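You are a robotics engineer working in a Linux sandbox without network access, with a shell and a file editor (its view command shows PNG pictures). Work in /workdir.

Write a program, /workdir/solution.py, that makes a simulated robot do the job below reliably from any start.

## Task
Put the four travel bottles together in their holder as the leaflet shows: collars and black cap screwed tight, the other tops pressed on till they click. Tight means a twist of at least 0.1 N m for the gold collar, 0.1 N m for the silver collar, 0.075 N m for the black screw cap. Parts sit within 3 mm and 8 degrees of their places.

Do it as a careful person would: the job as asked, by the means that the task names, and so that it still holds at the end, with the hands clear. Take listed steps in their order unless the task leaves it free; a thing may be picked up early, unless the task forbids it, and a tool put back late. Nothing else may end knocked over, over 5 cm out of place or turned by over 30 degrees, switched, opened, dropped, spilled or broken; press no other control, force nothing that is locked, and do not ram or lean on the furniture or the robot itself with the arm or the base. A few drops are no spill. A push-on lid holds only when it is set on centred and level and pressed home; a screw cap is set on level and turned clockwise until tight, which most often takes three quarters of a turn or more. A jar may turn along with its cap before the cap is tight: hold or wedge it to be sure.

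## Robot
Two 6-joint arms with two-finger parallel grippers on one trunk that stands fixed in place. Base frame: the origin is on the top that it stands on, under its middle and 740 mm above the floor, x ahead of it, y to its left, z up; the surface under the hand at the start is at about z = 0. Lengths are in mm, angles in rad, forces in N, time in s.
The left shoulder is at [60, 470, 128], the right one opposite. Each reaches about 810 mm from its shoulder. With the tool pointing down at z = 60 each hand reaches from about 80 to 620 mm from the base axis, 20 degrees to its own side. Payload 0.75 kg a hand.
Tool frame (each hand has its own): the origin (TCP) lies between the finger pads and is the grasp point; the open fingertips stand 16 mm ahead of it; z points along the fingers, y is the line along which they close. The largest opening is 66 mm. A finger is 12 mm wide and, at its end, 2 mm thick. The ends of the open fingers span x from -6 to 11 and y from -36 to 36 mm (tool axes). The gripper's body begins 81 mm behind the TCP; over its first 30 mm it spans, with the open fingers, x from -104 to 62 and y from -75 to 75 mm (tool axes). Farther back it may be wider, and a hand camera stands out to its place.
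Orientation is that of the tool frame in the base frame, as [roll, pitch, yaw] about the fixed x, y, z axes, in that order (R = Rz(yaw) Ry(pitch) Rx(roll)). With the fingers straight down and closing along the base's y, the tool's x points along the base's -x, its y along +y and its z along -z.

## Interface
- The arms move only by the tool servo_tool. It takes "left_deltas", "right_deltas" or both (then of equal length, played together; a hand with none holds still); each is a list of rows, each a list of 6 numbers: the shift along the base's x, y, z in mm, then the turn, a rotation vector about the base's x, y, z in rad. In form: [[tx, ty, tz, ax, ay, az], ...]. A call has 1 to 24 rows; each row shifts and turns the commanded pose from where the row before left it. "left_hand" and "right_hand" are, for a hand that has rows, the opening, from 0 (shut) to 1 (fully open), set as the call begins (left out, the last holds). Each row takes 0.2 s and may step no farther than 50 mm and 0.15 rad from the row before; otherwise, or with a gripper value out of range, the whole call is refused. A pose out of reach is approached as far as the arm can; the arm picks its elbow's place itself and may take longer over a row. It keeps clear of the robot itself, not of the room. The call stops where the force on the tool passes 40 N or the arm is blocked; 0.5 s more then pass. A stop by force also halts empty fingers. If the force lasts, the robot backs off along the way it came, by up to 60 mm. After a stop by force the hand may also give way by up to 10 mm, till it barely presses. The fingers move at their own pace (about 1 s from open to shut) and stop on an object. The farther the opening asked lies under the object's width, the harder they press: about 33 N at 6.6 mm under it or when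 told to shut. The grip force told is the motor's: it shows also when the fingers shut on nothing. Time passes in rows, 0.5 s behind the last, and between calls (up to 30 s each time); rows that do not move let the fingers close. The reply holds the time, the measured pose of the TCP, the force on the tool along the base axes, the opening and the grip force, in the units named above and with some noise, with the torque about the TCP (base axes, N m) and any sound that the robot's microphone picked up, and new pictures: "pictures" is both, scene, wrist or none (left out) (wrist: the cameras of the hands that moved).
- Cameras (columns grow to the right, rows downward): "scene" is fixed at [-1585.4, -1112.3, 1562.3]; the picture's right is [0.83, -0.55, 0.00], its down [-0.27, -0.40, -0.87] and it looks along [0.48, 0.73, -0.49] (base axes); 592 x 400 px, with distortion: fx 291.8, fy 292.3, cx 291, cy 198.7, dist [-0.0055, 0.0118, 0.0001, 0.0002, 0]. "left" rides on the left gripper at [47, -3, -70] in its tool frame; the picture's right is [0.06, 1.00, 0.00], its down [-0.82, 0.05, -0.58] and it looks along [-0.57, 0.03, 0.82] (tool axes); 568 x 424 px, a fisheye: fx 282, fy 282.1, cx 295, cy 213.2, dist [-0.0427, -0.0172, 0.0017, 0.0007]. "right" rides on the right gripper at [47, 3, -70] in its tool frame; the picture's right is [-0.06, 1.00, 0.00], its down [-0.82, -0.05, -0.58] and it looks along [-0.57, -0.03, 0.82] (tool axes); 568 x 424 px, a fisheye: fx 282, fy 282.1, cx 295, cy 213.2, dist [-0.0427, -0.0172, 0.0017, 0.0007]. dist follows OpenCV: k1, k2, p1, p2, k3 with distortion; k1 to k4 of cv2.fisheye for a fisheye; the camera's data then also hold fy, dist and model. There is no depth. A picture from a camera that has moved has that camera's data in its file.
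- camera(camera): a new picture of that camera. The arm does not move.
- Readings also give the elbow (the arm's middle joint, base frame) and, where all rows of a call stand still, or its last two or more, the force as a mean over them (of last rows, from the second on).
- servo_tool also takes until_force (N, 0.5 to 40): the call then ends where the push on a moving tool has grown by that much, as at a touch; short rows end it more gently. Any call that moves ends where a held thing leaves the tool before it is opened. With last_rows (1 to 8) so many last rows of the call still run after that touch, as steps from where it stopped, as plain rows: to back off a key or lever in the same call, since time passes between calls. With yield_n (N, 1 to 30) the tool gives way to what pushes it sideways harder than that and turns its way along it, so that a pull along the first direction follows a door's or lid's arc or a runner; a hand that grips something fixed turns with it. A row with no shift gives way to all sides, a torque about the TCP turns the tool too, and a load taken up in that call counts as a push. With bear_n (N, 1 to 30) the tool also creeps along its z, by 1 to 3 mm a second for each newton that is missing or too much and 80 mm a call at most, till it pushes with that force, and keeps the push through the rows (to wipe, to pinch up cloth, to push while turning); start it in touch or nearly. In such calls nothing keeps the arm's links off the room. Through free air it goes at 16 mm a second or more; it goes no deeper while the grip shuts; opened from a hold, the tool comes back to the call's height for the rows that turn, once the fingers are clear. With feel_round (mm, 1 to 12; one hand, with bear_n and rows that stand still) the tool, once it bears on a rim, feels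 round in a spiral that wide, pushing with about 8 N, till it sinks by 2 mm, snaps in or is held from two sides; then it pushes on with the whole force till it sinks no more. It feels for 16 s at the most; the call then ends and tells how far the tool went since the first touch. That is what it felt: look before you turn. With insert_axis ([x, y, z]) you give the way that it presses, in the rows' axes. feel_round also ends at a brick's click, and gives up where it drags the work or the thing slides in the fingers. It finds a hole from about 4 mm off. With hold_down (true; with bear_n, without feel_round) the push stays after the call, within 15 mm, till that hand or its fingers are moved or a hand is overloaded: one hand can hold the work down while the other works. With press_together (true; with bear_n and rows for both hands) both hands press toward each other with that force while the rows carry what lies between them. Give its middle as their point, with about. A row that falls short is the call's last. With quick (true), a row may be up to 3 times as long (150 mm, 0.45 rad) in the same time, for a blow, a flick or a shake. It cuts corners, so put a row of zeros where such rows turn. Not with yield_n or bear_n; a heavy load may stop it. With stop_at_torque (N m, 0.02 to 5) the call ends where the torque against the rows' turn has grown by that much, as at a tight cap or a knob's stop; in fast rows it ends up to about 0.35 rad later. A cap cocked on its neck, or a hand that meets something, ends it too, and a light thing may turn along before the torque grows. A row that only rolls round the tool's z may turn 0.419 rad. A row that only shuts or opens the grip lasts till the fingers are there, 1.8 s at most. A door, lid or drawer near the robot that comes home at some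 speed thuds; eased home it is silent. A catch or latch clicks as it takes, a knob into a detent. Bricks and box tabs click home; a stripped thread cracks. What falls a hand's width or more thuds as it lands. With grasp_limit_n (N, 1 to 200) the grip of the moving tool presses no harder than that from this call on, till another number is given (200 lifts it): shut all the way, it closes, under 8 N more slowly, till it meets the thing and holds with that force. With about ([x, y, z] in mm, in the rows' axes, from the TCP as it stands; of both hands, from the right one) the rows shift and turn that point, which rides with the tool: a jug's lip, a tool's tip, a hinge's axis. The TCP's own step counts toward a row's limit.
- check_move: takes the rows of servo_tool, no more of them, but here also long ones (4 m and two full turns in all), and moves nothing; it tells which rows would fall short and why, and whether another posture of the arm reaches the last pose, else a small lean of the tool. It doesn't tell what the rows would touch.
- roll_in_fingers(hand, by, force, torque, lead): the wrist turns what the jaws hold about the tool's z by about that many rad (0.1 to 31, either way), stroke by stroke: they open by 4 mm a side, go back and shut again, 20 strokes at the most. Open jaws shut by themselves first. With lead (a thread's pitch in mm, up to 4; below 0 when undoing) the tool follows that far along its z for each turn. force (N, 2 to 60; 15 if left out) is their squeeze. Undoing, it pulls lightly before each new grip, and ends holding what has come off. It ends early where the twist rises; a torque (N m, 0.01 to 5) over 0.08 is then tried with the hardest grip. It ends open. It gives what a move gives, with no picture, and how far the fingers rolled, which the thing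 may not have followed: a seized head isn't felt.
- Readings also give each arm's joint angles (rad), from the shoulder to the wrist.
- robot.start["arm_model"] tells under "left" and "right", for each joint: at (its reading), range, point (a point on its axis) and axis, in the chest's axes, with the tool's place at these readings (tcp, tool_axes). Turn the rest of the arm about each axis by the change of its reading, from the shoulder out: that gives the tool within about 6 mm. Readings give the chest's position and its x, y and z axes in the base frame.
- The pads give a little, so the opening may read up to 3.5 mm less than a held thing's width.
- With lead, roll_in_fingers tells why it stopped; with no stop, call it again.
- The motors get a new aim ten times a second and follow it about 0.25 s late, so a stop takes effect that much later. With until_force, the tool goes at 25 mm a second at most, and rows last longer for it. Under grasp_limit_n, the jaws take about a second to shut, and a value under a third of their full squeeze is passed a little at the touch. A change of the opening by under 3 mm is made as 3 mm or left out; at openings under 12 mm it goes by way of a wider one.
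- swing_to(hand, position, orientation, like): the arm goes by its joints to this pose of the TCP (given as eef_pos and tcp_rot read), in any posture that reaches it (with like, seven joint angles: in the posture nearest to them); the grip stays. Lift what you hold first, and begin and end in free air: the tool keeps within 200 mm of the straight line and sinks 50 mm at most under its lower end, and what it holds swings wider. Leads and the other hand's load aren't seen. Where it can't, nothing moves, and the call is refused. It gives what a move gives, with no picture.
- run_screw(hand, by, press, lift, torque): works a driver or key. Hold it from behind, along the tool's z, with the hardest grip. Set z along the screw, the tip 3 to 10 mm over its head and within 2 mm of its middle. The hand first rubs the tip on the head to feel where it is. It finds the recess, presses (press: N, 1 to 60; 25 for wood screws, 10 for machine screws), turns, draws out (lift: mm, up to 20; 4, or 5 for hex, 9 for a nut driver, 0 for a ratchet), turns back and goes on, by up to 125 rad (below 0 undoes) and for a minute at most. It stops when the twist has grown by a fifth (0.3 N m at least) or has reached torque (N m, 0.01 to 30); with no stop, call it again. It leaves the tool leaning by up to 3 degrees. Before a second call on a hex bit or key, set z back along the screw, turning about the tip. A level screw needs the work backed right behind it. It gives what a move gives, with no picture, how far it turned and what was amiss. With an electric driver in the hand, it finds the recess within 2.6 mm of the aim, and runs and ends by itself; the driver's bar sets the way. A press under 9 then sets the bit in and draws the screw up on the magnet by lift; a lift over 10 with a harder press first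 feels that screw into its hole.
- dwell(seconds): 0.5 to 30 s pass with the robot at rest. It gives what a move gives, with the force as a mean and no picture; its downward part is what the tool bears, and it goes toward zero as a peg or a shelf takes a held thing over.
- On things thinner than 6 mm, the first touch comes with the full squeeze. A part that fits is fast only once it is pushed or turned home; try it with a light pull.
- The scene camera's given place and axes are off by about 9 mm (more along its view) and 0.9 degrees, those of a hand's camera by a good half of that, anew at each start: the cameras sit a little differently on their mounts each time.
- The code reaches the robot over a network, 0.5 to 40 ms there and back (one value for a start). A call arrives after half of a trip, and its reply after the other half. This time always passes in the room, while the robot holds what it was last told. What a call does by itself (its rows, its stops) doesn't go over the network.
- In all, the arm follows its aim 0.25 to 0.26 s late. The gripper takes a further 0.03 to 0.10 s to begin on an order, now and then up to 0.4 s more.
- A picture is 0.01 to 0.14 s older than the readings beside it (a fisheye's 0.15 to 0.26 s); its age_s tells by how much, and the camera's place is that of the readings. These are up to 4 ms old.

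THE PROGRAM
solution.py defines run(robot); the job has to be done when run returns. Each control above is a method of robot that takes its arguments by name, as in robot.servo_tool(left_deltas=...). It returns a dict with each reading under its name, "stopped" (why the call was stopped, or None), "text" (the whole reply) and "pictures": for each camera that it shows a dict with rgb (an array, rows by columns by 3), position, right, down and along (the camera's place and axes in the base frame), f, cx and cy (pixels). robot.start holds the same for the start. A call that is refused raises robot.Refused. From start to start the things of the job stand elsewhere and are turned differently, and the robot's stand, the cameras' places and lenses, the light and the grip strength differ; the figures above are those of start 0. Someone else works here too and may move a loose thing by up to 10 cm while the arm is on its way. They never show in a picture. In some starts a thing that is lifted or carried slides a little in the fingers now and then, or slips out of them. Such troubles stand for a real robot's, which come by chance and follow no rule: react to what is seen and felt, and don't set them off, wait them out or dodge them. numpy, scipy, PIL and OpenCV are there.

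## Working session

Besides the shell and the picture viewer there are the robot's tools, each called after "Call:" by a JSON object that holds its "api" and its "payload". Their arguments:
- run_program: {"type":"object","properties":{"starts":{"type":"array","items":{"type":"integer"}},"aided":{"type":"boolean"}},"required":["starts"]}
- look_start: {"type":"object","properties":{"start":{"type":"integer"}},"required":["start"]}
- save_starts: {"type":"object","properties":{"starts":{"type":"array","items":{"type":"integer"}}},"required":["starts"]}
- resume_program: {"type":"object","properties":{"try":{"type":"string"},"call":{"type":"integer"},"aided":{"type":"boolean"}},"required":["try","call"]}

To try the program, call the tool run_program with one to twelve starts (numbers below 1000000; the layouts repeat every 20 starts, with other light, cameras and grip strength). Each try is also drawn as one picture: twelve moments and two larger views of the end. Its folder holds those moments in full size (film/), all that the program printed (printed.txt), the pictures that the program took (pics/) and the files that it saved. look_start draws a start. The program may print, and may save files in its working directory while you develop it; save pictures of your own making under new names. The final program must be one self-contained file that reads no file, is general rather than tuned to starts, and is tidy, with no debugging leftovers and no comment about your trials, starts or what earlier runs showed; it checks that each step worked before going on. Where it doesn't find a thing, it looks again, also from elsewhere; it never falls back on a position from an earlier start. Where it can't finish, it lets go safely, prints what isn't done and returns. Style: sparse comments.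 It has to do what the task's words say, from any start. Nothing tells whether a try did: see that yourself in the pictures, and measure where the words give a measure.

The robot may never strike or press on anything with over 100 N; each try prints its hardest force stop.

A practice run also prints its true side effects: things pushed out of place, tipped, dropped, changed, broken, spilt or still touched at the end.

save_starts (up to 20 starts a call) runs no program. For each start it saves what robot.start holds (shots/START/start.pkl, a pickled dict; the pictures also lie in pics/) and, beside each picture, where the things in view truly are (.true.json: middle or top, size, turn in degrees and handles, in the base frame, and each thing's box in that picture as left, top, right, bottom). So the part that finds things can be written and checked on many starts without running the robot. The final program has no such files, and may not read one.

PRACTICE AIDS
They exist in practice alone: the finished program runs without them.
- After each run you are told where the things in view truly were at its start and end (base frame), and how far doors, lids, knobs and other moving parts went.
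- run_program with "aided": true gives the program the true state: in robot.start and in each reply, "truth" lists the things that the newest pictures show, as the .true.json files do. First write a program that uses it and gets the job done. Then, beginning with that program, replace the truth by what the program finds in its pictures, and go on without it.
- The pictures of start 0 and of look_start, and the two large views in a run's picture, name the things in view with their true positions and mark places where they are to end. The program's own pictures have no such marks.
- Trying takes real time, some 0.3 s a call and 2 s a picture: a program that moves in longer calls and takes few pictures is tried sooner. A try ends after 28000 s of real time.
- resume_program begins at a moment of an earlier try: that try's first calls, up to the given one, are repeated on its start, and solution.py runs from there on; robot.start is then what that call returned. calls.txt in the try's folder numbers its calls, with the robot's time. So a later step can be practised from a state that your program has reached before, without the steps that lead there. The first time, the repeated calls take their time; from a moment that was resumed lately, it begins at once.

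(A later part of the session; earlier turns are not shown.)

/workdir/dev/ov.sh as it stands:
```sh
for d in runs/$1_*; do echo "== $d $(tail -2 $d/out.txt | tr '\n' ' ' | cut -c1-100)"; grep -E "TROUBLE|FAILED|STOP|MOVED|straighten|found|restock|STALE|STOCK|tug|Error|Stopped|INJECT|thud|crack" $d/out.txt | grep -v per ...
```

```bash
cd /workdir && bash dev/ov.sh 033 12; sed -n '/spray head take/,$p' runs/033_start166/out.txt | grep -v "^  File\|^    [a-z~^][a-z~^]*[ .~(:^]" | cut -c1-200 | head -60
```

```text
== runs/033_start160 [534 904s] ALL DONE cpu 45.987994918999995 
[28] found gold collar 0.81 [554 -345 z-0 tilt0] (553 -352 z0 yaw139 tilt0)
== runs/033_start161 [559 976s] ALL DONE cpu 50.760182918 
== runs/033_start162 [556 962s] ALL DONE cpu 49.883429938999996 
== runs/033_start163 [557 942s] ALL DONE cpu 48.000536842 
 MOVED 119 roller ball [414.0, -235.0, 7.0] [420.0, -305.0, 7.0] 40.0 134.0 90
[120] TROUBLE Lost('not where it was') F[2 0 4] op 32.0 0N
[122] found roller ball 0.77 [417 -304 z7 tilt90] (420 -305 z-2 yaw134 tilt90)
== runs/033_start164 [526 887s] ALL DONE cpu 41.691322613 
== runs/033_start165 [524 884s] ALL DONE cpu 43.361866723 
 MOVED 478 blue cap [369.0, -156.0, 17.0] [420.0, -174.0, 17.0] 167.0 75.0 90
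[478] TROUBLE Lost('not where it was') F[-5 16 0] op 66.1 0N
[481] found blue cap 0.84 [424 -168 z17 tilt90] (420 -174 z-2 yaw75 tilt90)
== runs/033_start166 [610 1006s] TROUBLE Trouble('nowhere to put it') F[ 1  2 -6] M[ 0.11 -0.03  0.03] op 11.2 33N cpu 67
[190] TROUBLE Trouble('not as it was') F[ 2 5 -1] op 45.5 0N
[263] gold collar straighten [243 9 z8 tilt6] (240 9 z8 yaw-90 tilt0)
 MOVED 380 black screw cap [157.0, -10.0, 11.0] [118.0, 55.0, 11.0] -95.0 144.0 90
[380] TROUBLE Lost('not where it was') F[ 1 -2 5] op 65.5 0N
[382] found black screw cap 0.87 [121 52 z11 tilt90] (118 55 z-3 yaw144 tilt90)
[504] TROUBLE Trouble('will not go in') F[-1 0 -5] op 13.1 33N
 STOP 505 servo_tool stopped in row 22 (right hand): the force on the tool passed its limit at 48 N (the readings are from after the stop); the comman
[505] TROUBLE Blocked('stopped on the way') F[ -3 -13 -2] op 12.2 33N
[570] TROUBLE Trouble('will not go in') F[ -4 -21 -3] op 11.2 33N
[610] TROUBLE Trouble('will not go in') F[ 1 2 -6] op 11.2 33N
[610] TROUBLE Trouble('nowhere to put it') F[ 1 2 -6] op 11.2 33N
[610] TROUBLE Trouble('nowhere to put it') F[ 1 2 -6] op 11.2 33N
== runs/033_start168 [537 903s] ALL DONE cpu 42.685185067 
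== runs/033_start169 [589 1044s] ALL DONE cpu 46.73113858 
 STOP 75 servo_tool stopped in row 5 (left hand): the held thing left the tool; the commanded pose is now the measured one
[75] TROUBLE Trouble('not in the fingers') F[1 0 0] op 0.0 26N
[100] restock [] [339 234 z-0 tilt0] 0.93 (344 232 z0 yaw-105 tilt0)
[552] red bulb tug True (290 95 z81 yaw13 tilt0) (290 95 z8 yaw179 tilt0)
== runs/033_start174 [542 926s] ALL DONE cpu 45.31514461 
== runs/033_start175 [531 899s] ALL DONE cpu 42.093183244 
== runs/033_start177 [532 906s] ALL DONE cpu 50.612360515 
[492 812s] spray head take right 15 [293 -99 z-0 tilt0] (292 -94 z0 yaw-52 tilt0)
[494 821s]     unseen ['spray bottle', 'gold collar', 'spray pump'] ['(239 10 z8 yaw-90 tilt0)', '(239 10 z73 yaw29 tilt0)', '(239 10 z20 yaw-101 tilt0)']
[495 823s]     unseen ['spray bottle', 'gold collar', 'spray pump'] ['(239 10 z8 yaw-90 tilt0)', '(239 10 z73 yaw29 tilt0)', '(239 10 z20 yaw-101 tilt0)']
[501 837s]     unseen ['spray pump'] ['(239 10 z20 yaw-101 tilt0)']
[504 840s] TROUBLE Trouble('will not go in') F[-1  0 -5] M[ 0.05 -0.05 -0.11] op 13.1 33N
   STOP 505 servo_tool stopped in row 22 (right hand): the force on the tool passed its limit at 48 N (the readings are from after the stop); the commanded pose is now the measured one
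   TEXT 505 heard: snap
[505 846s] TROUBLE Blocked('stopped on the way') F[ -3 -13  -2] M[0.15 0.04 0.05] op 12.2 33N
[508 855s]     unseen ['gold collar', 'spray pump'] ['(237 12 z105 yaw-25 tilt2)', '(237 13 z52 yaw-155 tilt2)']
[508 855s]     in hand off [ -1.8  -0.4 -12.2] 1deg [241 8 z131 tilt1] (239 12 z131 yaw128 tilt4)
[509 857s]     unseen ['gold collar', 'spray pump'] ['(237 12 z91 yaw-32 tilt0)', '(237 12 z38 yaw-162 tilt0)']
[509 857s]     in hand off [ -1.6  -0.3 -12.3] 1deg [238 8 z117 tilt4] (237 12 z116 yaw119 tilt4)
[513 863s]    peck 7 (0, 0) z 17.7 F[ 0 -2 11] M[-0.1  -0.35  0.1 ] op 12.2 33N (236 10 z116 yaw114 tilt6) (236 10 z26 yaw-155 tilt1)
[514 864s]     unseen ['gold collar', 'spray pump'] ['(235 10 z91 yaw-36 tilt1)', '(236 10 z38 yaw-166 tilt1)']
[514 864s]     in hand off [ -1.6  -0.3 -12.3] 1deg [237 5 z117 tilt6] (235 9 z116 yaw114 tilt6)
[521 874s]    peck 7 (0, 0) z 17.7 F[ 0 -2 13] M[-0.24 -0.37  0.06] op 12.2 33N (234 8 z116 yaw109 tilt7) (236 9 z26 yaw-158 tilt2)
[522 875s]     unseen ['gold collar', 'spray pump'] ['(235 8 z91 yaw-39 tilt2)', '(235 8 z38 yaw-169 tilt2)']
[522 875s]     in hand off [ -1.6  -0.4 -12.4] 1deg [236 4 z117 tilt7] (234 7 z117 yaw109 tilt6)
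[528 884s]    peck 7 (1, 0) z 18.1 F[ 3  8 14] M[-0.37 -0.27  0.1 ] op 12.2 32N (231 6 z117 yaw104 tilt8) (235 8 z26 yaw-162 tilt4)
[529 885s]     unseen ['gold collar', 'spray pump'] ['(231 6 z90 yaw-43 tilt5)', '(233 7 z38 yaw-173 tilt5)']
[529 885s]     in hand off [ -1.6  -0.4 -12.4] 1deg [231 2 z118 tilt9] (229 5 z117 yaw104 tilt8)
[534 892s]    peck 7 (-1, 0) z 17.3 F[ 2  5 15] M[-0.2  -0.37 -0.06] op 12.2 33N (224 4 z117 yaw97 tilt10) (232 6 z26 yaw-166 tilt7)
[535 894s]     unseen ['gold collar', 'spray pump'] ['(228 6 z90 yaw-47 tilt7)', '(230 6 z39 yaw-177 tilt7)']
[535 894s]     in hand off [ -1.6  -0.3 -12.4] 1deg [226 1 z117 tilt11] (224 5 z117 yaw97 tilt10)
[541 902s]    peck 7 (0, 1) z 16.8 F[ 0 -8 15] M[ 0.05 -0.45  0.06] op 12.2 32N (223 6 z117 yaw90 tilt11) (231 7 z26 yaw-171 tilt7)
[542 903s]     unseen ['gold collar', 'spray pump'] ['(225 6 z89 yaw-52 tilt8)', '(228 6 z39 yaw178 tilt8)']
[542 903s]     in hand off [ -1.4  -0.3 -12.6] 1deg [223 2 z118 tilt14] (221 6 z117 yaw90 tilt12)
[545 909s]    peck 7 (0, -1) z 17.8 F[ 1  3 18] M[-0.21 -0.36  0.08] op 12.2 33N (212 7 z117 yaw83 tilt13) (226 7 z26 yaw-177 tilt12)
[546 910s]     unseen ['gold collar', 'spray pump'] ['(220 8 z89 yaw-59 tilt11)', '(223 7 z40 yaw172 tilt11)']
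[546 910s]     in hand off [ -1.3  -0.3 -12.7] 0deg [216 5 z118 tilt17] (214 8 z117 yaw84 tilt14)
[550 917s]    peck 7 (2, 0) z 18.1 F[ 0  3 19] M[-0.1  -0.4   0.05] op 12.2 33N (208 11 z117 yaw76 tilt14) (223 7 z26 yaw176 tilt14)
[551 918s]     unseen ['gold collar', 'spray pump'] ['(214 11 z88 yaw-66 tilt16)', '(218 10 z40 yaw165 tilt16)']
[551 918s]     in hand off [ -1.3  -0.3 -12.7] 0deg [208 10 z118 tilt18] (207 13 z117 yaw76 tilt15)
[559 929s]    peck 7 (-2, 0) z 17.0 F[-2  0 15] M[-0.1 -0.4  0. ] op 12.2 34N (194 20 z115 yaw68 tilt16) (217 10 z25 yaw168 tilt24)
[560 930s]     unseen ['gold collar', 'spray pump'] ['(211 14 z87 yaw-76 tilt18)', '(216 12 z41 yaw156 tilt18)']
[560 930s]     in hand off [ -1.3  -0.3 -12.8] 0deg [205 15 z118 tilt21] (204 18 z116 yaw68 tilt17)
[570 944s] TROUBLE Trouble('will not go in') F[ -4 -21  -3] M[ 0.16  0.1  -0.01] op 11.2 33N
[572 956s]     unseen ['spray bottle', 'gold collar', 'spray pump'] ['(213 -1 z32 yaw40 tilt18)', '(209 9 z93 yaw161 tilt18)', '(211 5 z47 yaw29 tilt19)']
[572 956s]     in hand off [ -1.2  -0.3 -12.9] 0deg [208 13 z125 tilt24] (206 18 z123 yaw-61 tilt23)
[573 958s]     unseen ['gold collar', 'spray pump'] ['(205 13 z86 yaw160 tilt20)', '(208 8 z41 yaw28 tilt20)']
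[573 958s]     in hand off [ -1.2  -0.3 -13. ] 0deg [204 17 z118 tilt24] (201 21 z115 yaw-61 tilt23)
[581 969s]    peck 7 (0, 0) z 16.3 F[ 1  1 12] M[ 0.05 -0.23  0.02] op 11.2 33N (189 -3 z114 yaw-55 tilt15) (202 -8 z22 yaw43 tilt13)
[582 970s]     unseen ['spray pump'] ['(199 -7 z37 yaw32 tilt13)']
[582 970s]     in hand off [ -1.1  -0.3 -13.1] 1deg [192 -7 z116 tilt20] (189 -4 z114 yaw-55 tilt15)
[586 977s]    peck 7 (0, 0) z 10.3 F[ 0  4 13] M[-0.21 -0.06  0.02] op 11.2 33N (188 -5 z115 yaw-46 tilt12) (196 -12 z24 yaw50 tilt10)
[587 978s]     unseen ['spray bottle', 'gold collar', 'spray pump'] ['(195 -14 z24 yaw50 tilt10)', '(191 -10 z87 yaw169 tilt10)', '(193 -11 z37 yaw39 tilt10)']
[587 978s]     in hand off [ -1.1  -0.3 -13.3] 1deg [190 -10 z116 tilt14] (188 -6 z115 yaw-46 tilt13)
[589 980s]    peck 7 (1, 0) z 10.8 F[ 0  4 13] M[-0.22 -0.09  0.02] op 11.2 33N (187 -6 z115 yaw-46 tilt13) (195 -13 z23 yaw50 tilt10)
[590 982s]     unseen ['spray bottle', 'gold collar', 'spray pump'] ['(195 -13 z24 yaw50 tilt10)', '(191 -9 z87 yaw170 tilt10)', '(193 -11 z37 yaw39 tilt10)']
[590 982s]     in hand off [ -1.   -0.3 -13.4] 1deg [190 -9 z117 tilt13] (188 -5 z115 yaw-46 tilt12)
[597 990s]    peck 7 (-1, 0) z 10.9 F[-2 -1 11] M[-0.28  0.09 -0.09] op 11.2 33N (189 -4 z115 yaw-46 tilt13) (196 -12 z24 yaw49 tilt10)
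[598 992s]     unseen ['spray bottle', 'spray pump'] ['(196 -13 z24 yaw49 tilt9)', '(194 -11 z37 yaw38 tilt9)']
[598 992s]     in hand off [ -1.   -0.3 -13.5] 1deg [192 -9 z117 tilt14] (189 -6 z115 yaw-46 tilt13)
[603 998s]    peck 7 (0, 1) z 9.5 F[-2 -2 11] M[-0.26 -0.16  0.  ] op 11.2 33N (186 -7 z115 yaw-45 tilt12) (194 -14 z23 yaw50 tilt10)
[604 999s]     unseen ['spray pump'] ['(192 -11 z37 yaw38 tilt10)']
[604 999s]     in hand off [ -0.9  -0.3 -13.5] 1deg [189 -10 z116 tilt14] (187 -6 z115 yaw-45 tilt13)
[610 1006s] TROUBLE Trouble('will not go in') F[ 1  2 -6] M[ 0.11 -0.03  0.03] op 11.2 33N
[610 1006s] TROUBLE Trouble('nowhere to put it') F[ 1  2 -6] M[ 0.11 -0.03  0.03] op 11.2 33N
[610 1006s] TROUBLE Trouble('nowhere to put it') F[ 1  2 -6] M[ 0.11 -0.03  0.03] op 11.2 33N
[610 1006s] TROUBLE Trouble('nowhere to put it') F[ 1  2 -6] M[ 0.11 -0.03  0.03] op 11.2 33N
```

```bash
cd /workdir && wc -l src/*.py && cat src/j_handle.py
```

```text
   155 src/a_geo.py
   106 src/b_shapes.py
    65 src/b_things.py
   201 src/c_view.py
   197 src/d_scene.py
    86 src/d_search.py
   223 src/d_sight.py
   154 src/e_arm.py
    65 src/f_room.py
   142 src/g_hand.py
    71 src/h_desk.py
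   192 src/i_plan.py
   223 src/j_handle.py
   262 src/k_job.py
  2142 total
# ---------------------------------------------------------------- handling one part

PECKS = (0, 0), (0, 0), (1, 0), (-1, 0), (0, 1), (0, -1), (2, 0), (-2, 0), (0, 2), (0, -2), (3, 0), (-3, 0)
FULL_TURN, TIGHT = 10., .1


class Handler(Planner):
    grip = None

    def leeways(self, part):
        """How far the part may have moved unnoticed: likely, and at most."""
        if part.hand:
            doubt = part.doubt(part.T, (2, .3, 2), (.7, 6, 3 * part.square), PAD)
        elif part.on is self.sight.holder:
            doubt = spread((.7, .7, .3), (1.2, 1.2, 2))
        elif part.on is self.sight.rack:
            doubt = part.doubt(part.T, (1, 1, 2), (1, 1, 0))
        elif part.on:
            return [spread((.2, .2, 1.5), 0)]
        else:
            doubt = part.doubt(part.T, (2, 2, .2), (0, 0, 5 * (part.square or part.stance == LYING)))
        return doubt, 9 * doubt

    def observe(self, view, *focus):
        """Updates the scene from the view; tells which of the parts in focus were seen."""
        sight, image, eye = self.sight, view.image(), self.scene.camera(view)[0][:3, 3]
        if view.openings[view.h] > STROKE - .5:
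            sight.track(view, self.scene.jaws[view.h], image)
        for body in (sight.holder, sight.rack):
            if body.T is not None and norm(body.T[:3, 3] - eye) < 330:
                sight.track(view, body, image)
        return [any(sight.track(view, part, image, leeway, least).taken
                    for leeway, least in zip(self.leeways(part), (.5, .6))) for part in focus]

    def stack(self, step):
        """The step's bottle and what is on it."""
        return [p for p in self.parts.values() if p.on and (step.bottle or step.name) in (p.name, p.on.name)]

    def watch(self, step, view):
        """Observes the step's part along with what it goes onto; true if the part was seen."""
        part = self.parts[step.name]
        near = [p for p in self.stack(step) if p is not part and norm(p.middle - self.scene.camera(view)[0][:3, 3]) < 220]
        return self.observe(view, *near, part)[-1]

    def jostled(self, step):
        """A touched bottle may have shifted in its pocket."""
        bottle = self.parts[step.bottle or step.name]
        if bottle.on:
            self.sight.loosen(bottle, spread((.6, .6, 0), (0, 0, 1)))

    def hover(self, hand, tool, least, opening):
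        """The lowest posture above the tool pose that has room all round."""
        found = None
        for z in range(int(least), int(least) + 100, 12):
            q = self.scene.joints_for(hand.h, shifted(tool, z * UP))
            found = found if q is None else q
            if q is None or hand.gap_at(q, opening) > 11:
                break
        if found is None:
            raise Trouble('out of reach')
        return found

    def roomy(self, part, tool, most=18):
        """The widest opening, up to that much over the part's width, that leaves the fingers room."""
        widths = np.minimum(STROKE, self.grip.width + np.arange(most, 7, -10 / 3))
        return next((w for w in widths if self.room.gap(tool, w, [part], floor=6) > 3), widths[-1])

    def check_hold(self, hand):
        if not self.grip.holds(hand.opening, 1):
            raise Trouble('not in the fingers')

    def come_to(self, step, h, grip, spin, opening=None):
        """Brings the hand over the part, looking as it goes. Gives the hand, its goal, and whether the part showed."""
        part, hand, self.grip = self.parts[step.name], self.use(h), grip

        def goal(z=0.):
            tool = part.T @ pose(rz(spin)) @ inv(grip.T)
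            lowest = min(apply(tool, FINGER_POINTS * [1, side, 1] + [0, side * grip.width, 0])[:, 2].min() for side in (1, -1))
            return shifted(tool, (z + max(0, .5 - lowest)) * UP)

        planned, opening = goal(), opening or self.roomy(part, goal())
        hand.travel(self.hover(hand, planned, 30, opening), opening, look=True)
        for height in (part.height - grip.at + 9 if part.stance == UPRIGHT else part.width / 2 + 10, None):
            seen = self.watch(step, hand.view())
            if not seen and not height and part.on is not self.base(step):
                raise Lost(part)
            if norm(twist_to(planned, goal()) / [9, 9, 9, .25, .25, .25]) > 1:
                raise Trouble('not as it was')
            if height:
                hand.move(goal(height), look=True)
        return hand, goal, seen

    def take(self, step, h, grip, spin):
        part, (hand, goal, _) = self.parts[step.name], self.come_to(step, h, grip, spin)
        opening = hand.opening
        hand.ease(goal(), speed=.2)
        hand.settle(goal())
        if hand.miss(goal(), PAD)[2] > -4.5:
            hand.grip(0, 6)
        if not grip.holds(hand.opening):
            hand.grip(opening)
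            hand.rise(40)
            raise Lost(part) if part.on is self.base(step) and not self.in_place(step) else Trouble('missed')
        self.scene.put_in_hand(part, h, 0.)
        self.sight.loosen(part, part.doubt(part.T, (.3, 1.5, .3), (2, 1, 1), PAD))
        heights = (grip.at,) if abs(grip.T[1, 2]) > .5 else (grip.at - 10, grip.at + 10)
        self.scene.know(part, np.array([carry_over(z * part.T[:3, 2])[1] for z in heights]),
                        -np.array([apply(part.T, [0, 0, z])[1] for z in heights]), [.3] * len(heights))
        part.on = None
        return hand

    def release(self, part, hand):
        """Opens wide, since a thin wall can cling to a finger."""
        hand.push(0, 1)
        hand.grip(self.roomy(part, hand.tool, 48), 2)
        self.scene.let_go(part, 0.)

    def set_down(self, part, hand, T):
        def goal(z):
            return shifted(T @ inv(part.T), z * UP)

        hand.travel(self.hover(hand, goal(0), 20, hand.opening), look=True)
        self.check_hold(hand)
        self.observe(hand.view(), part)
        hand.move(goal(4))
        hand.ease(goal(0), free=False)
        hand.push(4, 2)
        self.check_hold(hand)
        self.release(part, hand)
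        self.scene.put(part, T, part.doubt(T, (3, 3, .2), (.2, .2, 4)))
        hand.rise(40, look=True)
        if not self.observe(hand.view(), part)[0]:
            raise Lost(part)

    def sunk(self, hand, goal, point=PAD):
        """Whether the held part gets below the goal, if need be with a light push."""
        if hand.miss(goal, point)[2] < 0:
            hand.push(5, 3)
        return hand.miss(goal, point)[2] >= 0

    def peck(self, step, hand, goal, gate, ahead, across):
        """Aims the held part a little aside and lowers it; false where it lands on the rim."""
        part, left = self.parts[step.name], unit(hand.tool[:3, 1] * [1, 1, 0])
        point, aside = apply(part.T, [0, 0, min(step.gates[0] - gate, self.grip.at)]), across * left + ahead * cross(left, UP)
        hand.ease(shifted(goal(gate + 4), aside), point, .2, look=True, free=False)
        self.check_hold(hand)
        self.watch(step, hand.view())
        hand.settle(shifted(goal(gate + 4), aside), point, .9, 2)
        hand.ease(shifted(goal(max(gate - 7, step.rest - 2)), aside), point, .1, free=False)
        self.jostled(step)
        return self.sunk(hand, goal(max(gate - 4, step.rest + 3)), point)

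    def insert(self, step, hand, spin):
        """Takes the held part down past each rim, to where it rests."""
        part = self.parts[step.name]

        def goal(z):
            return shifted(self.target(step) @ pose(rz(spin)) @ inv(part.T), z * UP)

        hand.travel(self.hover(hand, goal(0), step.gates[0] + 18, hand.opening), look=True)
        self.check_hold(hand)
        self.watch(step, hand.view())
        self.link.heard = ''
        if all(any(self.peck(step, hand, goal, gate, *aside) for aside in PECKS) for gate in step.gates):
            hand.rise(hand.miss(goal(step.rest - 2), PAD)[2], speed=.12, free=False)
            sunk = self.sunk(hand, goal(step.rest + 2)) or self.sunk(hand, goal(step.rest + 5))
            past_rim = hand.miss(goal(step.gates[-1]), PAD)
            if sunk and norm(past_rim[:2]) < past_rim[2] + 2.8:
                return
        hand.rise(hand.miss(goal(step.gates[0] + 15), PAD)[2], speed=.2, free=False)
        raise Trouble('will not go in')

    def press(self, hand, forces, travel):
        """Bears down harder and harder till the part clicks, or the hand has sunk that far."""
        lowest = hand.tool[2, 3] - travel
        for force in forces:
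            if 'snap' in self.link.heard or hand.tool[2, 3] < lowest or not hand.push(force, 3):
                break
        return 'snap' in self.link.heard

    def stroke(self, step, hand):
        """Turns the gripped part by small steps as far as the wrist goes; true once the twist shows that it is tight."""
        part, side, gripped = self.parts[step.name], SIDE[hand.h], hand.opening
        twists, over, line = part.twists, 0, hand.arm.q
        while side * hand.arm.q[5] < 2.7 and hand.opening > gripped - 1.5:
            running = np.median(twists) if len(twists) > 3 else .15
            roll = .06 if twists and twists[-1] > running + .06 else .2
            if not hand.push(4, 2, roll, line, still=0):
                break
            part.turned += roll
            twists.append(self.link.reply[hand.h + '_moment'][2])
            excess = twists[-1] - running - TIGHT
            over = over + 1 + (excess > .06) if excess > .01 else 0
            if over >= 4:
                hand.push(0, 1, -.05)
                part.stalls += 1
                return part.turned > .7 * FULL_TURN or part.stalls > 2
        return False

    def seat(self, step):
        """Notes the part as sitting on its place."""
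        part, base = self.parts[step.name], self.base(step)
        turn = round(math.atan2(*(inv(base.T) @ part.T)[1::-1, 0]) / (math.pi / 2)) * math.pi / 2
        above = 0 if part.fast else step.rest * max(0, 1 - part.turned / FULL_TURN)
        noise = spread((.6, .6, .1), (.2, .2, 2)) if part.square else spread((.3, .3, 1), (.5, .5, 0))
        self.scene.put_on(part, base, inv(base.T) @ self.target(step) @ pose(rz(turn), above * UP), noise)
        part.on = base

    def in_place(self, step):
        """Looks for the part on its place from the side."""
        view = self.look_at(self.parts[step.name].middle, np.arange(-90, 91, 30) * DEG)
        return bool(view) and self.watch(step, view)

    def leave(self, step, hand):
        """Lets go of the part on its place, and looks how it sits."""
        part = self.parts[step.name]
        if part.hand:
            self.release(part, hand)
        self.seat(step)
        self.jostled(step)
        hand.rise(35, look=True)
        if not (self.watch(step, hand.view()) or step.screwed or part.fast or self.in_place(step)):
            raise Lost(part)
```

```bash
cd /workdir && cat src/k_job.py
```

```text
# ---------------------------------------------------------------- the job

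class Job(Handler):
    surveys, dropped = 0, False

    def check_end(self, part):
        """From afar a part's two ends can look alike: looks closely which is which."""
        headings, slopes, distance = np.arange(-90, 91, 30) * DEG, (35, 20), 140
        if part.stance == LYING:
            mouth = (part.shape.edges[:, 13] == RIM).any()
            headings = (np.array([0, 180, 20, -20, 160, 200]) + 90 * (not mouth)) * DEG + math.atan2(*part.T[1::-1, 2])
            slopes, distance = (50, 35) if mouth else (20, 35, 10), 125
        view = self.look_at(part.middle, headings, distance, slopes) or self.look_at(part.middle, headings, 175, slopes)
        if view:
            self.observe(view)
            self.sight.tell_ends(view, part)
            if not self.observe(view, part)[0]:
                raise Lost(part)
            part.sure = True

    def glance(self, point, headings, distance):
        view = self.look_at(point, np.array(headings) * DEG, distance, (20, 35))
        if view:
            self.observe(view)
        return [view] if view else []

    def survey_anew(self):
        self.surveys += 1
        return self.survey(NEAR + OUTER, self.surveys)

    def seek(self, part, views=()):
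        """Looks round where the part last was, then everywhere, and closely at whatever may be it."""
        views, last, checked = list(views), part.hint, []
        rounds = [(-15, 0, 15), (-70, -50, -30), (30, 50, 70)] * (last is not None) + [None]

        def shown_in(pictures, least=.7):
            return bool(pictures) and self.sight.find(part, Search(self.scene, pictures), part.stances, least)

        part.hint = last if views else None
        while True:
            if part.hint is not None and len(checked) < 4 and all(norm(part.hint - spot) > 15 for spot in checked):
                checked.append(part.hint)
                new = self.glance(part.hint, range(-90, 91, 30), 160)
                if shown_in(new):
                    return True
            elif rounds:
                headings = rounds.pop(0)
                new = self.glance(last * [1, 1, 0], headings, 240) if headings else self.survey_anew()
            else:
                return shown_in(views, .62)
            views += new
            if shown_in(views):
                return True

    def locate(self, views, disturbed):
        """Finds the parts whose places aren't known: all in these views first, then one by one."""
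        search, lost = Search(self.scene, views), [part for part in self.parts.values() if part.T is None]
        for part in lost:
            self.sight.find(part, search, part.stances if disturbed else [] if part.name in HANGS else [part.usual], .7)
        for part in lost:
            if part.T is None:
                self.seek(part, views)

    def take_stock(self):
        """Finds the fixtures and all the parts."""
        sight, views = self.sight, []
        for change in (0, 3, 2):
            views += self.survey(NEAR, change)
            if (sight.holder.T is not None or sight.calibrate(views)) and sight.find_rack(views):
                break
        if sight.holder.T is None:
            raise Trouble('the holder is not to be seen')
        self.room.background = [(BACKGROUND, pose(p=sight.holder.T[:3, 3]))]
        sight.find_leaflet(views)
        for view in self.survey(OUTER):
            self.observe(view)
            views.append(view)
        if sight.rack.T is None and not sight.find_rack(views):
            raise Trouble('the rack is not to be seen')
        if sight.leaflet.T is None:
            sight.find_leaflet(views)
        self.locate(views, False)

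    def take_stock_again(self):
        """A part that fell may have knocked others."""
        views = self.survey_anew()
        for view in views:
            self.observe(view)
        for part in self.loose_parts():
            if not self.sight.is_there(part, views):
                part.lose(part.T)
        self.locate(views, True)

    def loose_parts(self):
        return [part for part in self.parts.values() if part.T is not None and not part.on and not part.hand]

    def fetch(self, step):
        """Picks the part up; if it is hemmed in, a neighbour instead."""
        part = self.parts[step.name]
        if part.name in ROLLING and not part.sure:
            self.check_end(part)
        near = [other for other in self.loose_parts() if other is not part and norm(other.middle - part.middle) < 90]
        for other in [part] + sorted(near, key=lambda other: norm(other.middle - part.middle)):
            lift, grasp = self.lift(other), self.plan(STEP_OF[other.name])
            if grasp:
                return self.take(STEP_OF[other.name], *grasp).rise(lift, free=False)
        raise Lost(part, 'no way to grip it')

    def deliver(self, step):
        part = self.parts[step.name]
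        hand = self.hands[part.hand]
        self.check_hold(hand)
        unsure = part.name in ROLLING and not part.sure
        place, spin = self.destination(step, self.grip.width, 8 * (part.tries + unsure))
        if place.onward:
            part.sure, part.tries = part.sure and not part.tries, 0
            return self.set_down(part, hand, place.T @ pose(rz(spin)))
        part.tries += 1
        self.insert(step, hand, spin)
        if step.rest and not step.screwed:
            part.fast = self.press(hand, (10, 16, 22) if hand.tool[2, 2] < -.98 else (), step.rest + 2)
        self.leave(step, hand)

    def screw(self, step):
        hand = self.take(step, *self.approach(step, [step.grips[0]], wound=True))
        self.parts[step.name].fast = self.stroke(step, hand)
        self.leave(step, hand)

    def click(self, step):
        """Presses the part home with the fingertips, unless it is narrow and isn't seen to stand there."""
        part, self.link.heard = self.parts[step.name], ''
        hand, goal, seen = self.come_to(step, *self.approach(step, step.pushes), opening=step.pushes[0].width)
        part.pressed = True
        if seen or part.width > 25:
            hand.ease(goal(4))
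            hand.settle(goal(4), height=2)
            hand.ease(goal(-1.5), speed=.1, free=False)
            part.fast = self.press(hand, (10, 16, 22, 28), step.rest + 6)
            hand.push(0, 1)
            self.leave(step, hand)

    def askew(self, step):
        return step.rest and self.base(step).T[2, 2] < math.cos(2.5 * DEG)

    def straighten(self, step):
        """Frees a bottle that has jammed aslant in its pocket, by its top."""
        part, bottle = self.parts[step.name], STEP_OF[step.bottle]
        hand = self.take(step, *self.approach(step, step.from_above))
        T = self.scene.placed(part)[0]
        level = pose(turn_onto(T[:3, 2], UP) @ T[:3, :3], self.target(bottle)[:3, 3] + step.seat * UP) @ inv(part.T)
        hand.ease(shifted(level, 3 * UP), free=False)
        hand.settle(shifted(level, 3 * UP))
        hand.ease(level, free=False)
        for other in STEPS:
            if self.parts[other.name] in self.stack(step):
                self.seat(other)
        self.leave(step, hand)

    def tug(self, step):
        """Grips a part that gave no click and presses again; failing that, lifts it.

        It is fast if its bottle comes along; else it stays in the hand.
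        """
        part, bottle, self.link.heard = self.parts[step.name], self.base(step), ''
        hand = self.take(step, *self.approach(step, step.from_above))
        low = hand.tool
        part.fast = self.press(hand, (10, 16, 22, 28), step.rest + 2)
        if part.fast:
            return self.leave(step, hand)
        hand.push(0, 1)
        hand.rise(14, speed=.15, look=True, free=False)
        view = hand.view()
        image, standing, qualities = view.image(), bottle.T, []
        for share in (1, .6, 0):
            bottle.T = shifted(standing, share * (hand.tool[:3, 3] - low[:3, 3]))
            qualities.append(self.scene.fit(view, image, bottle, spread(.7, 1.5)).quality)
        part.pressed, part.fast = False, max(qualities) > qualities[-1]
        if part.fast:
            hand.ease(low, free=False)
            hand.push(5, 2)
            self.leave(step, hand)
        else:
            part.tries += 1
            hand.rise(step.gates[0] + 10, free=False)

    def recover(self, trouble):
        hand = self.hands[self.active]
        lost = trouble.part if isinstance(trouble, Lost) else None
        if hand.held and not self.grip.holds(hand.opening, 1):
            lost, self.dropped = hand.held, True
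        if lost:
            lost.lose(self.scene.placed(lost)[0])
        hand.mishaps.append(hand.bound_for)
        if isinstance(trouble, Blocked):
            hand.arm.forget_aim()
        if not hand.held:
            hand.grip(STROKE if hand.tool[2, 3] > 150 else hand.opening + 8)
        if isinstance(trouble, Blocked):
            hand.arm.run([hand.raised(hand.arm.q, 30)], .3, free=False)

    def carry_out(self, step):
        part, troubles, straightened, placed = self.parts[step.name], 0, 0, None
        self.due = step
        for hand in self.hands.values():
            hand.mishaps.clear()
        for _ in range(40):
            held = self.hands[self.active].held
            part.home = shifted(self.target(step), step.rest * UP), self.base(step)
            try:
                if held:
                    placed = None
                    self.deliver(STEP_OF[held.name])
                elif self.dropped:
                    self.dropped = False
                    self.take_stock_again()
                elif part.T is None:
                    if not self.seek(part):
                        if placed is None:
                            raise Trouble('not found')
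                        part.T, part.pressed = placed, True
                        self.seat(step)
                elif part.on is not self.base(step):
                    self.fetch(step)
                elif step.screwed and not part.fast:
                    self.screw(step)
                elif step.rest and not part.fast:
                    self.tug(step) if part.pressed or step.pointed else self.click(step)
                elif self.askew(step) and straightened < 2:
                    straightened += 1
                    self.straighten(step)
                else:
                    return
            except Trouble as trouble:
                troubles += 1
                placed = part.T if part.on is self.base(step) else placed
                self.recover(trouble)
                if troubles > 8:
                    raise
        raise Trouble('too many tries')

    def withdraw(self):
        """Sets down whatever is held, and parks the hand."""
        hand, self.due = self.hands[self.active], None
        for _ in range(3):
            try:
                if hand.held:
                    self.deliver(STEP_OF[hand.held.name])
                return hand.travel(station(hand.h, *PARKED), STROKE)
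            except Trouble as trouble:
                self.recover(trouble)


def run(robot):
    job, open_steps = Job(robot), list(STEPS)
    try:
        job.take_stock()
        while open_steps:
            job.carry_out(open_steps[0])
            open_steps.pop(0)
    except Exception as trouble:
        print(f'Stopped ({trouble}). Not in place: ' + ', '.join(step.name for step in open_steps))
    job.withdraw()
```

```bash
cd /workdir && cat src/g_hand.py src/f_room.py
```

```text
# ---------------------------------------------------------------- one hand

PAD = np.array([0, 0, 10.])


def between(a, b, step=.04):
    n = int(abs(b - a).max() / step) + 1
    return [a + (b - a) * k / n for k in range(1, n + 1)]


class Hand:
    """Moves in the scene's true coordinates."""

    def __init__(self, link, h, sight, room):
        self.link, self.h, self.sight, self.scene, self.room = link, h, sight, sight.scene, room
        self.arm = Arm(link, h)
        self.bound_for, self.mishaps = self.arm.q, []

    @property
    def tool(self):
        return self.scene.tool(self.h)[0]

    @property
    def opening(self):
        return self.link.opening(self.h)

    @property
    def held(self):
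        return next((b for b in self.scene.bodies if b.hand == self.h and b.T is not None), None)

    def gap_at(self, q, opening):
        load = self.held and (self.held.shape, self.held.T)
        return min(self.room.gap(self.scene.tool(self.h, q)[0], opening, load=load), self.room.arm_gap(self.h, q))

    def qualms(self, q):
        """The cost of going back to a posture in which something went wrong."""
        return sum(3 * math.exp(-(norm(q - mishap) / .35) ** 2) for mishap in self.mishaps)

    def raised(self, q, by):
        """The posture that much higher, drawn in toward the shoulder as far as need be."""
        T = fk(self.h, q)
        inward = unit((shoulder(self.h) - T[:3, 3]) * [1, 1, 0])
        for back in (0, 25, 50, 80, -40, 120) if by else ():
            higher = ik(self.h, shifted(T, by * UP + back * inward))
            if slack(higher) > 0:
                return higher
        return q

    def route(self, goal, opening):
        start, best = self.arm.q, (-np.inf, None)
        ends = [(fk(self.h, q)[:3, 3], .6 * self.gap_at(q, opening)) for q in (start, goal)]
        for detour, z in itertools.product(range(3), (0, 110, 160, 210, 270, 330)):
            a, b = (self.raised(q, max(0, z - p[2])) for q, (p, _) in zip((start, goal), ends))
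            middle = (a + b) / 2
            if detour:
                middle[:5] = (middle[0], min(a[0], b[0]) - .3)[detour - 1], -.3, 1.7, 0, 1.5
            corners = [start, a, middle, b, goal]
            path = [q for u, v in zip(corners, corners[1:]) for q in between(u, v)]
            spare = 1.
            for q in path:
                here = fk(self.h, q)[:3, 3]
                wanted = min([16] + [gap + .15 * norm(here - p) for p, gap in ends])
                spare = min(spare, self.gap_at(q, opening) - wanted)
                if spare < min(best[0], 0):
                    break
            if spare > best[0]:
                best = spare, path
            if spare >= 0:
                break
        if best[0] < -10:
            raise Trouble('no clear way')
        return best[1]

    def travel(self, goal, opening=None, look=False):
        """Takes the joints to `goal` through free air."""
        self.bound_for = goal
        path = self.route(goal, max(self.opening, opening or 0))
        if not self.arm.run(path, .75 if self.held else .95, opening=opening, pictures='wrist' if look else 'none'):
            raise Blocked('stopped on the way')

    def line_to(self, goal):
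        start = self.tool
        twist = twist_to(start, goal)
        n = int(max(norm(twist[:3]) / 8, norm(twist[3:]) / .05)) + 1
        path = [self.scene.joints_for(self.h, nudged(start, twist * k / n)) for k in range(1, n + 1)]
        if any(q is None for q in path):
            raise Trouble('out of reach')
        return path

    def move(self, goal, speed=.35, look=False, **options):
        return self.arm.run(self.line_to(goal), speed, pictures='wrist' if look else 'none', **options)

    def rise(self, by, **options):
        while by > 10 and self.scene.joints_for(self.h, shifted(self.tool, by * UP)) is None:
            by -= 5
        return self.move(shifted(self.tool, by * UP), **options)

    def miss(self, goal, point):
        """The twist from the tool's pose to `goal`, about a point that rides with the tool."""
        return twist_to(self.tool @ pose(p=point), goal @ pose(p=point))

    def ease(self, goal, point=PAD, speed=.15, look=False, **options):
        """A short move. The waist follows small steps poorly, so it keeps still where the wrist can stand in."""
        path = self.line_to(goal)
        J = carry_over(goal[:3, :3] @ point) @ jacobian(self.h, path[-1])
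        weights = np.array([1, 1, 1, 20, 20, 20])
        step = np.r_[1, np.linalg.lstsq(J[:, 1:] * weights[:, None], -J[:, 0] * weights, rcond=None)[0]]
        if norm((J @ step)[3:]) * abs(path[-1][0] - self.arm.q[0]) < DEG:
            path = [q + step * (self.arm.q[0] - q[0]) for q in path]
        return self.arm.run(path, speed, pictures='wrist' if look else 'none', **options)

    def settle(self, goal, point=PAD, within=1., height=1.2, tries=6):
        for _ in range(tries):
            if self.arm.bearing:
                goal = shifted(goal, max(0, 1.5 - self.miss(goal, point)[2]) * UP)
            miss = self.miss(goal, point)
            there = norm(miss[:2]) < within and abs(miss[2]) < height and norm(miss[3:]) < 1.6 * DEG
            if there or self.link.reply['stopped'] or not self.ease(goal, point):
                break

    def push(self, force, rows=4, roll=0., line=None, **options):
        """Leads the joints by as much as it takes to bear down with that force, rolling the tool meanwhile.

        With `line`, a posture, the tool keeps to the upright line and the lean that it has there.
        """
        arm = self.arm
        q = arm.q + [0, 0, 0, 0, 0, SIDE[self.h] * roll]
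        if line is not None:
            T, kept = fk(self.h, q), fk(self.h, line)
            q = ik(self.h, pose(turn_onto(T[:3, 2], kept[:3, 2]) @ T[:3, :3], [*kept[:2, 3], T[2, 3]]))
        lead = jacobian(self.h, q)[2] * -force / 1000 / STIFFNESS
        aim = q - arm.sag(q) + lead + np.clip(2 * lead, -arm.play, arm.play)
        return arm.send([arm.aim + (aim - arm.aim) * k / rows for k in range(1, rows + 1)], **options)

    def view(self):
        """The picture that came with the last move, or a new one."""
        pictures = self.link.reply.get('pictures', {})
        picture = pictures.pop(self.h, None) or self.link.robot.camera(camera=self.h)['pictures'][self.h]
        return self.scene.view(self.h, picture)

    def grip(self, opening, rows=3):
        self.arm.send([], rows, opening)
# ---------------------------------------------------------------- keeping clear

def finger_points():
    depth, points = (-16, 36, 52, 80), []
    for z in (16, 12, 8, 3, -3, -10, -18, -27, -36, -46, -56, -68):
        x0, x1, y0, y1 = (np.interp(-z, depth, v) for v in
                          ((-6, -22, -26, -24), (10, 21, 26, 24), (0, 5, 7, 7), (2.5, 24, 27, 27)))
        points += [(x, y, z) for x in np.linspace(x0, x1, 3 if z > -15 else 4) for y in (y0, y1)]
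    return np.array(points)


def skin(shape, spacing):
    points = []
    for solid in shape.solids:
        low, high = solid.corners.min(0), solid.corners.max(0)
        grid = np.stack(np.meshgrid(*[np.linspace(a, b, int((b - a) / spacing) + 2) for a, b in zip(low, high)]), -1)
        points.append(grid[((grid == low) | (grid == high)).any(-1)])
    return np.vstack(points)


FINGER_POINTS, WRIST_POINTS = finger_points(), skin(WRIST_PARTS, 24)


def distance_to(points, shapes, limit):
    """Each point's distance to the nearest of the placed shapes, where that is under `limit`."""
    nearest, low, high = np.full(len(points), float(limit)), points.min(0) - limit, points.max(0) + limit
    for shape, T in shapes:
        centre, half = apply(T, shape.centre), abs(T[:3, :3]) @ (shape.high - shape.centre)
        if (centre + half > low).all() and (centre - half < high).all():
            near = np.nonzero((abs(points - centre) < half + limit).all(1))[0]
            if len(near):
                nearest[near] = np.minimum(nearest[near], shape.distance((points[near] - T[:3, 3]) @ T[:3, :3]))
    return nearest


def base_gap(q):
    """How far the hand keeps from the zone round the arm's own base that the robot won't enter."""
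    points = apply(fk('left', q), [(2, 35, -18), (2, -35, -18), (-5.5, 24, -98), (-5.5, -24, -98)])
    return (norm(points - [*shoulder('left')[:2], 19]) - [143, 143, 178, 178]).min()


class Room:
    """How far a hand keeps from everything else."""

    def __init__(self, scene):
        self.scene, self.background = scene, []

    def shapes(self, skip=()):
        return STANDING + self.background + [(b.shape, b.T) for b in self.scene.bodies
                                             if b.T is not None and not b.hand and b not in skip]

    def gap(self, tool, opening, skip=(), load=None, floor=0., limit=20.):
        """The least clearance of the hand, and of its load (a shape and its pose in the tool), in mm."""
        fingers = FINGER_POINTS + [0, opening / 2, 0]
        near = np.vstack([fingers, fingers * [1, -1, 1]] + ([apply(load[1], load[0].corners[::2])] if load else []))
        near, far = apply(tool, near), apply(tool, WRIST_POINTS)
        points, room = np.vstack([near, far]), np.r_[np.zeros(len(near)), np.full(len(far), 6.)]
        return min((distance_to(points, self.shapes(skip), limit + 6) - room).min(), limit,
                   near[:, 2].min() + floor, far[:, 2].min() - 6)

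    def arm_gap(self, h, q):
        _, joints, _ = chain(h, q)
        points = joints[2] + np.linspace(0, 1, 9)[:, None] * (joints[3] - joints[2])
        forearm = min(distance_to(points, self.shapes()[len(STANDING):], 70).min(), points[:, 2].min()) - 45
        return min(forearm, base_gap(q) + 18)
```

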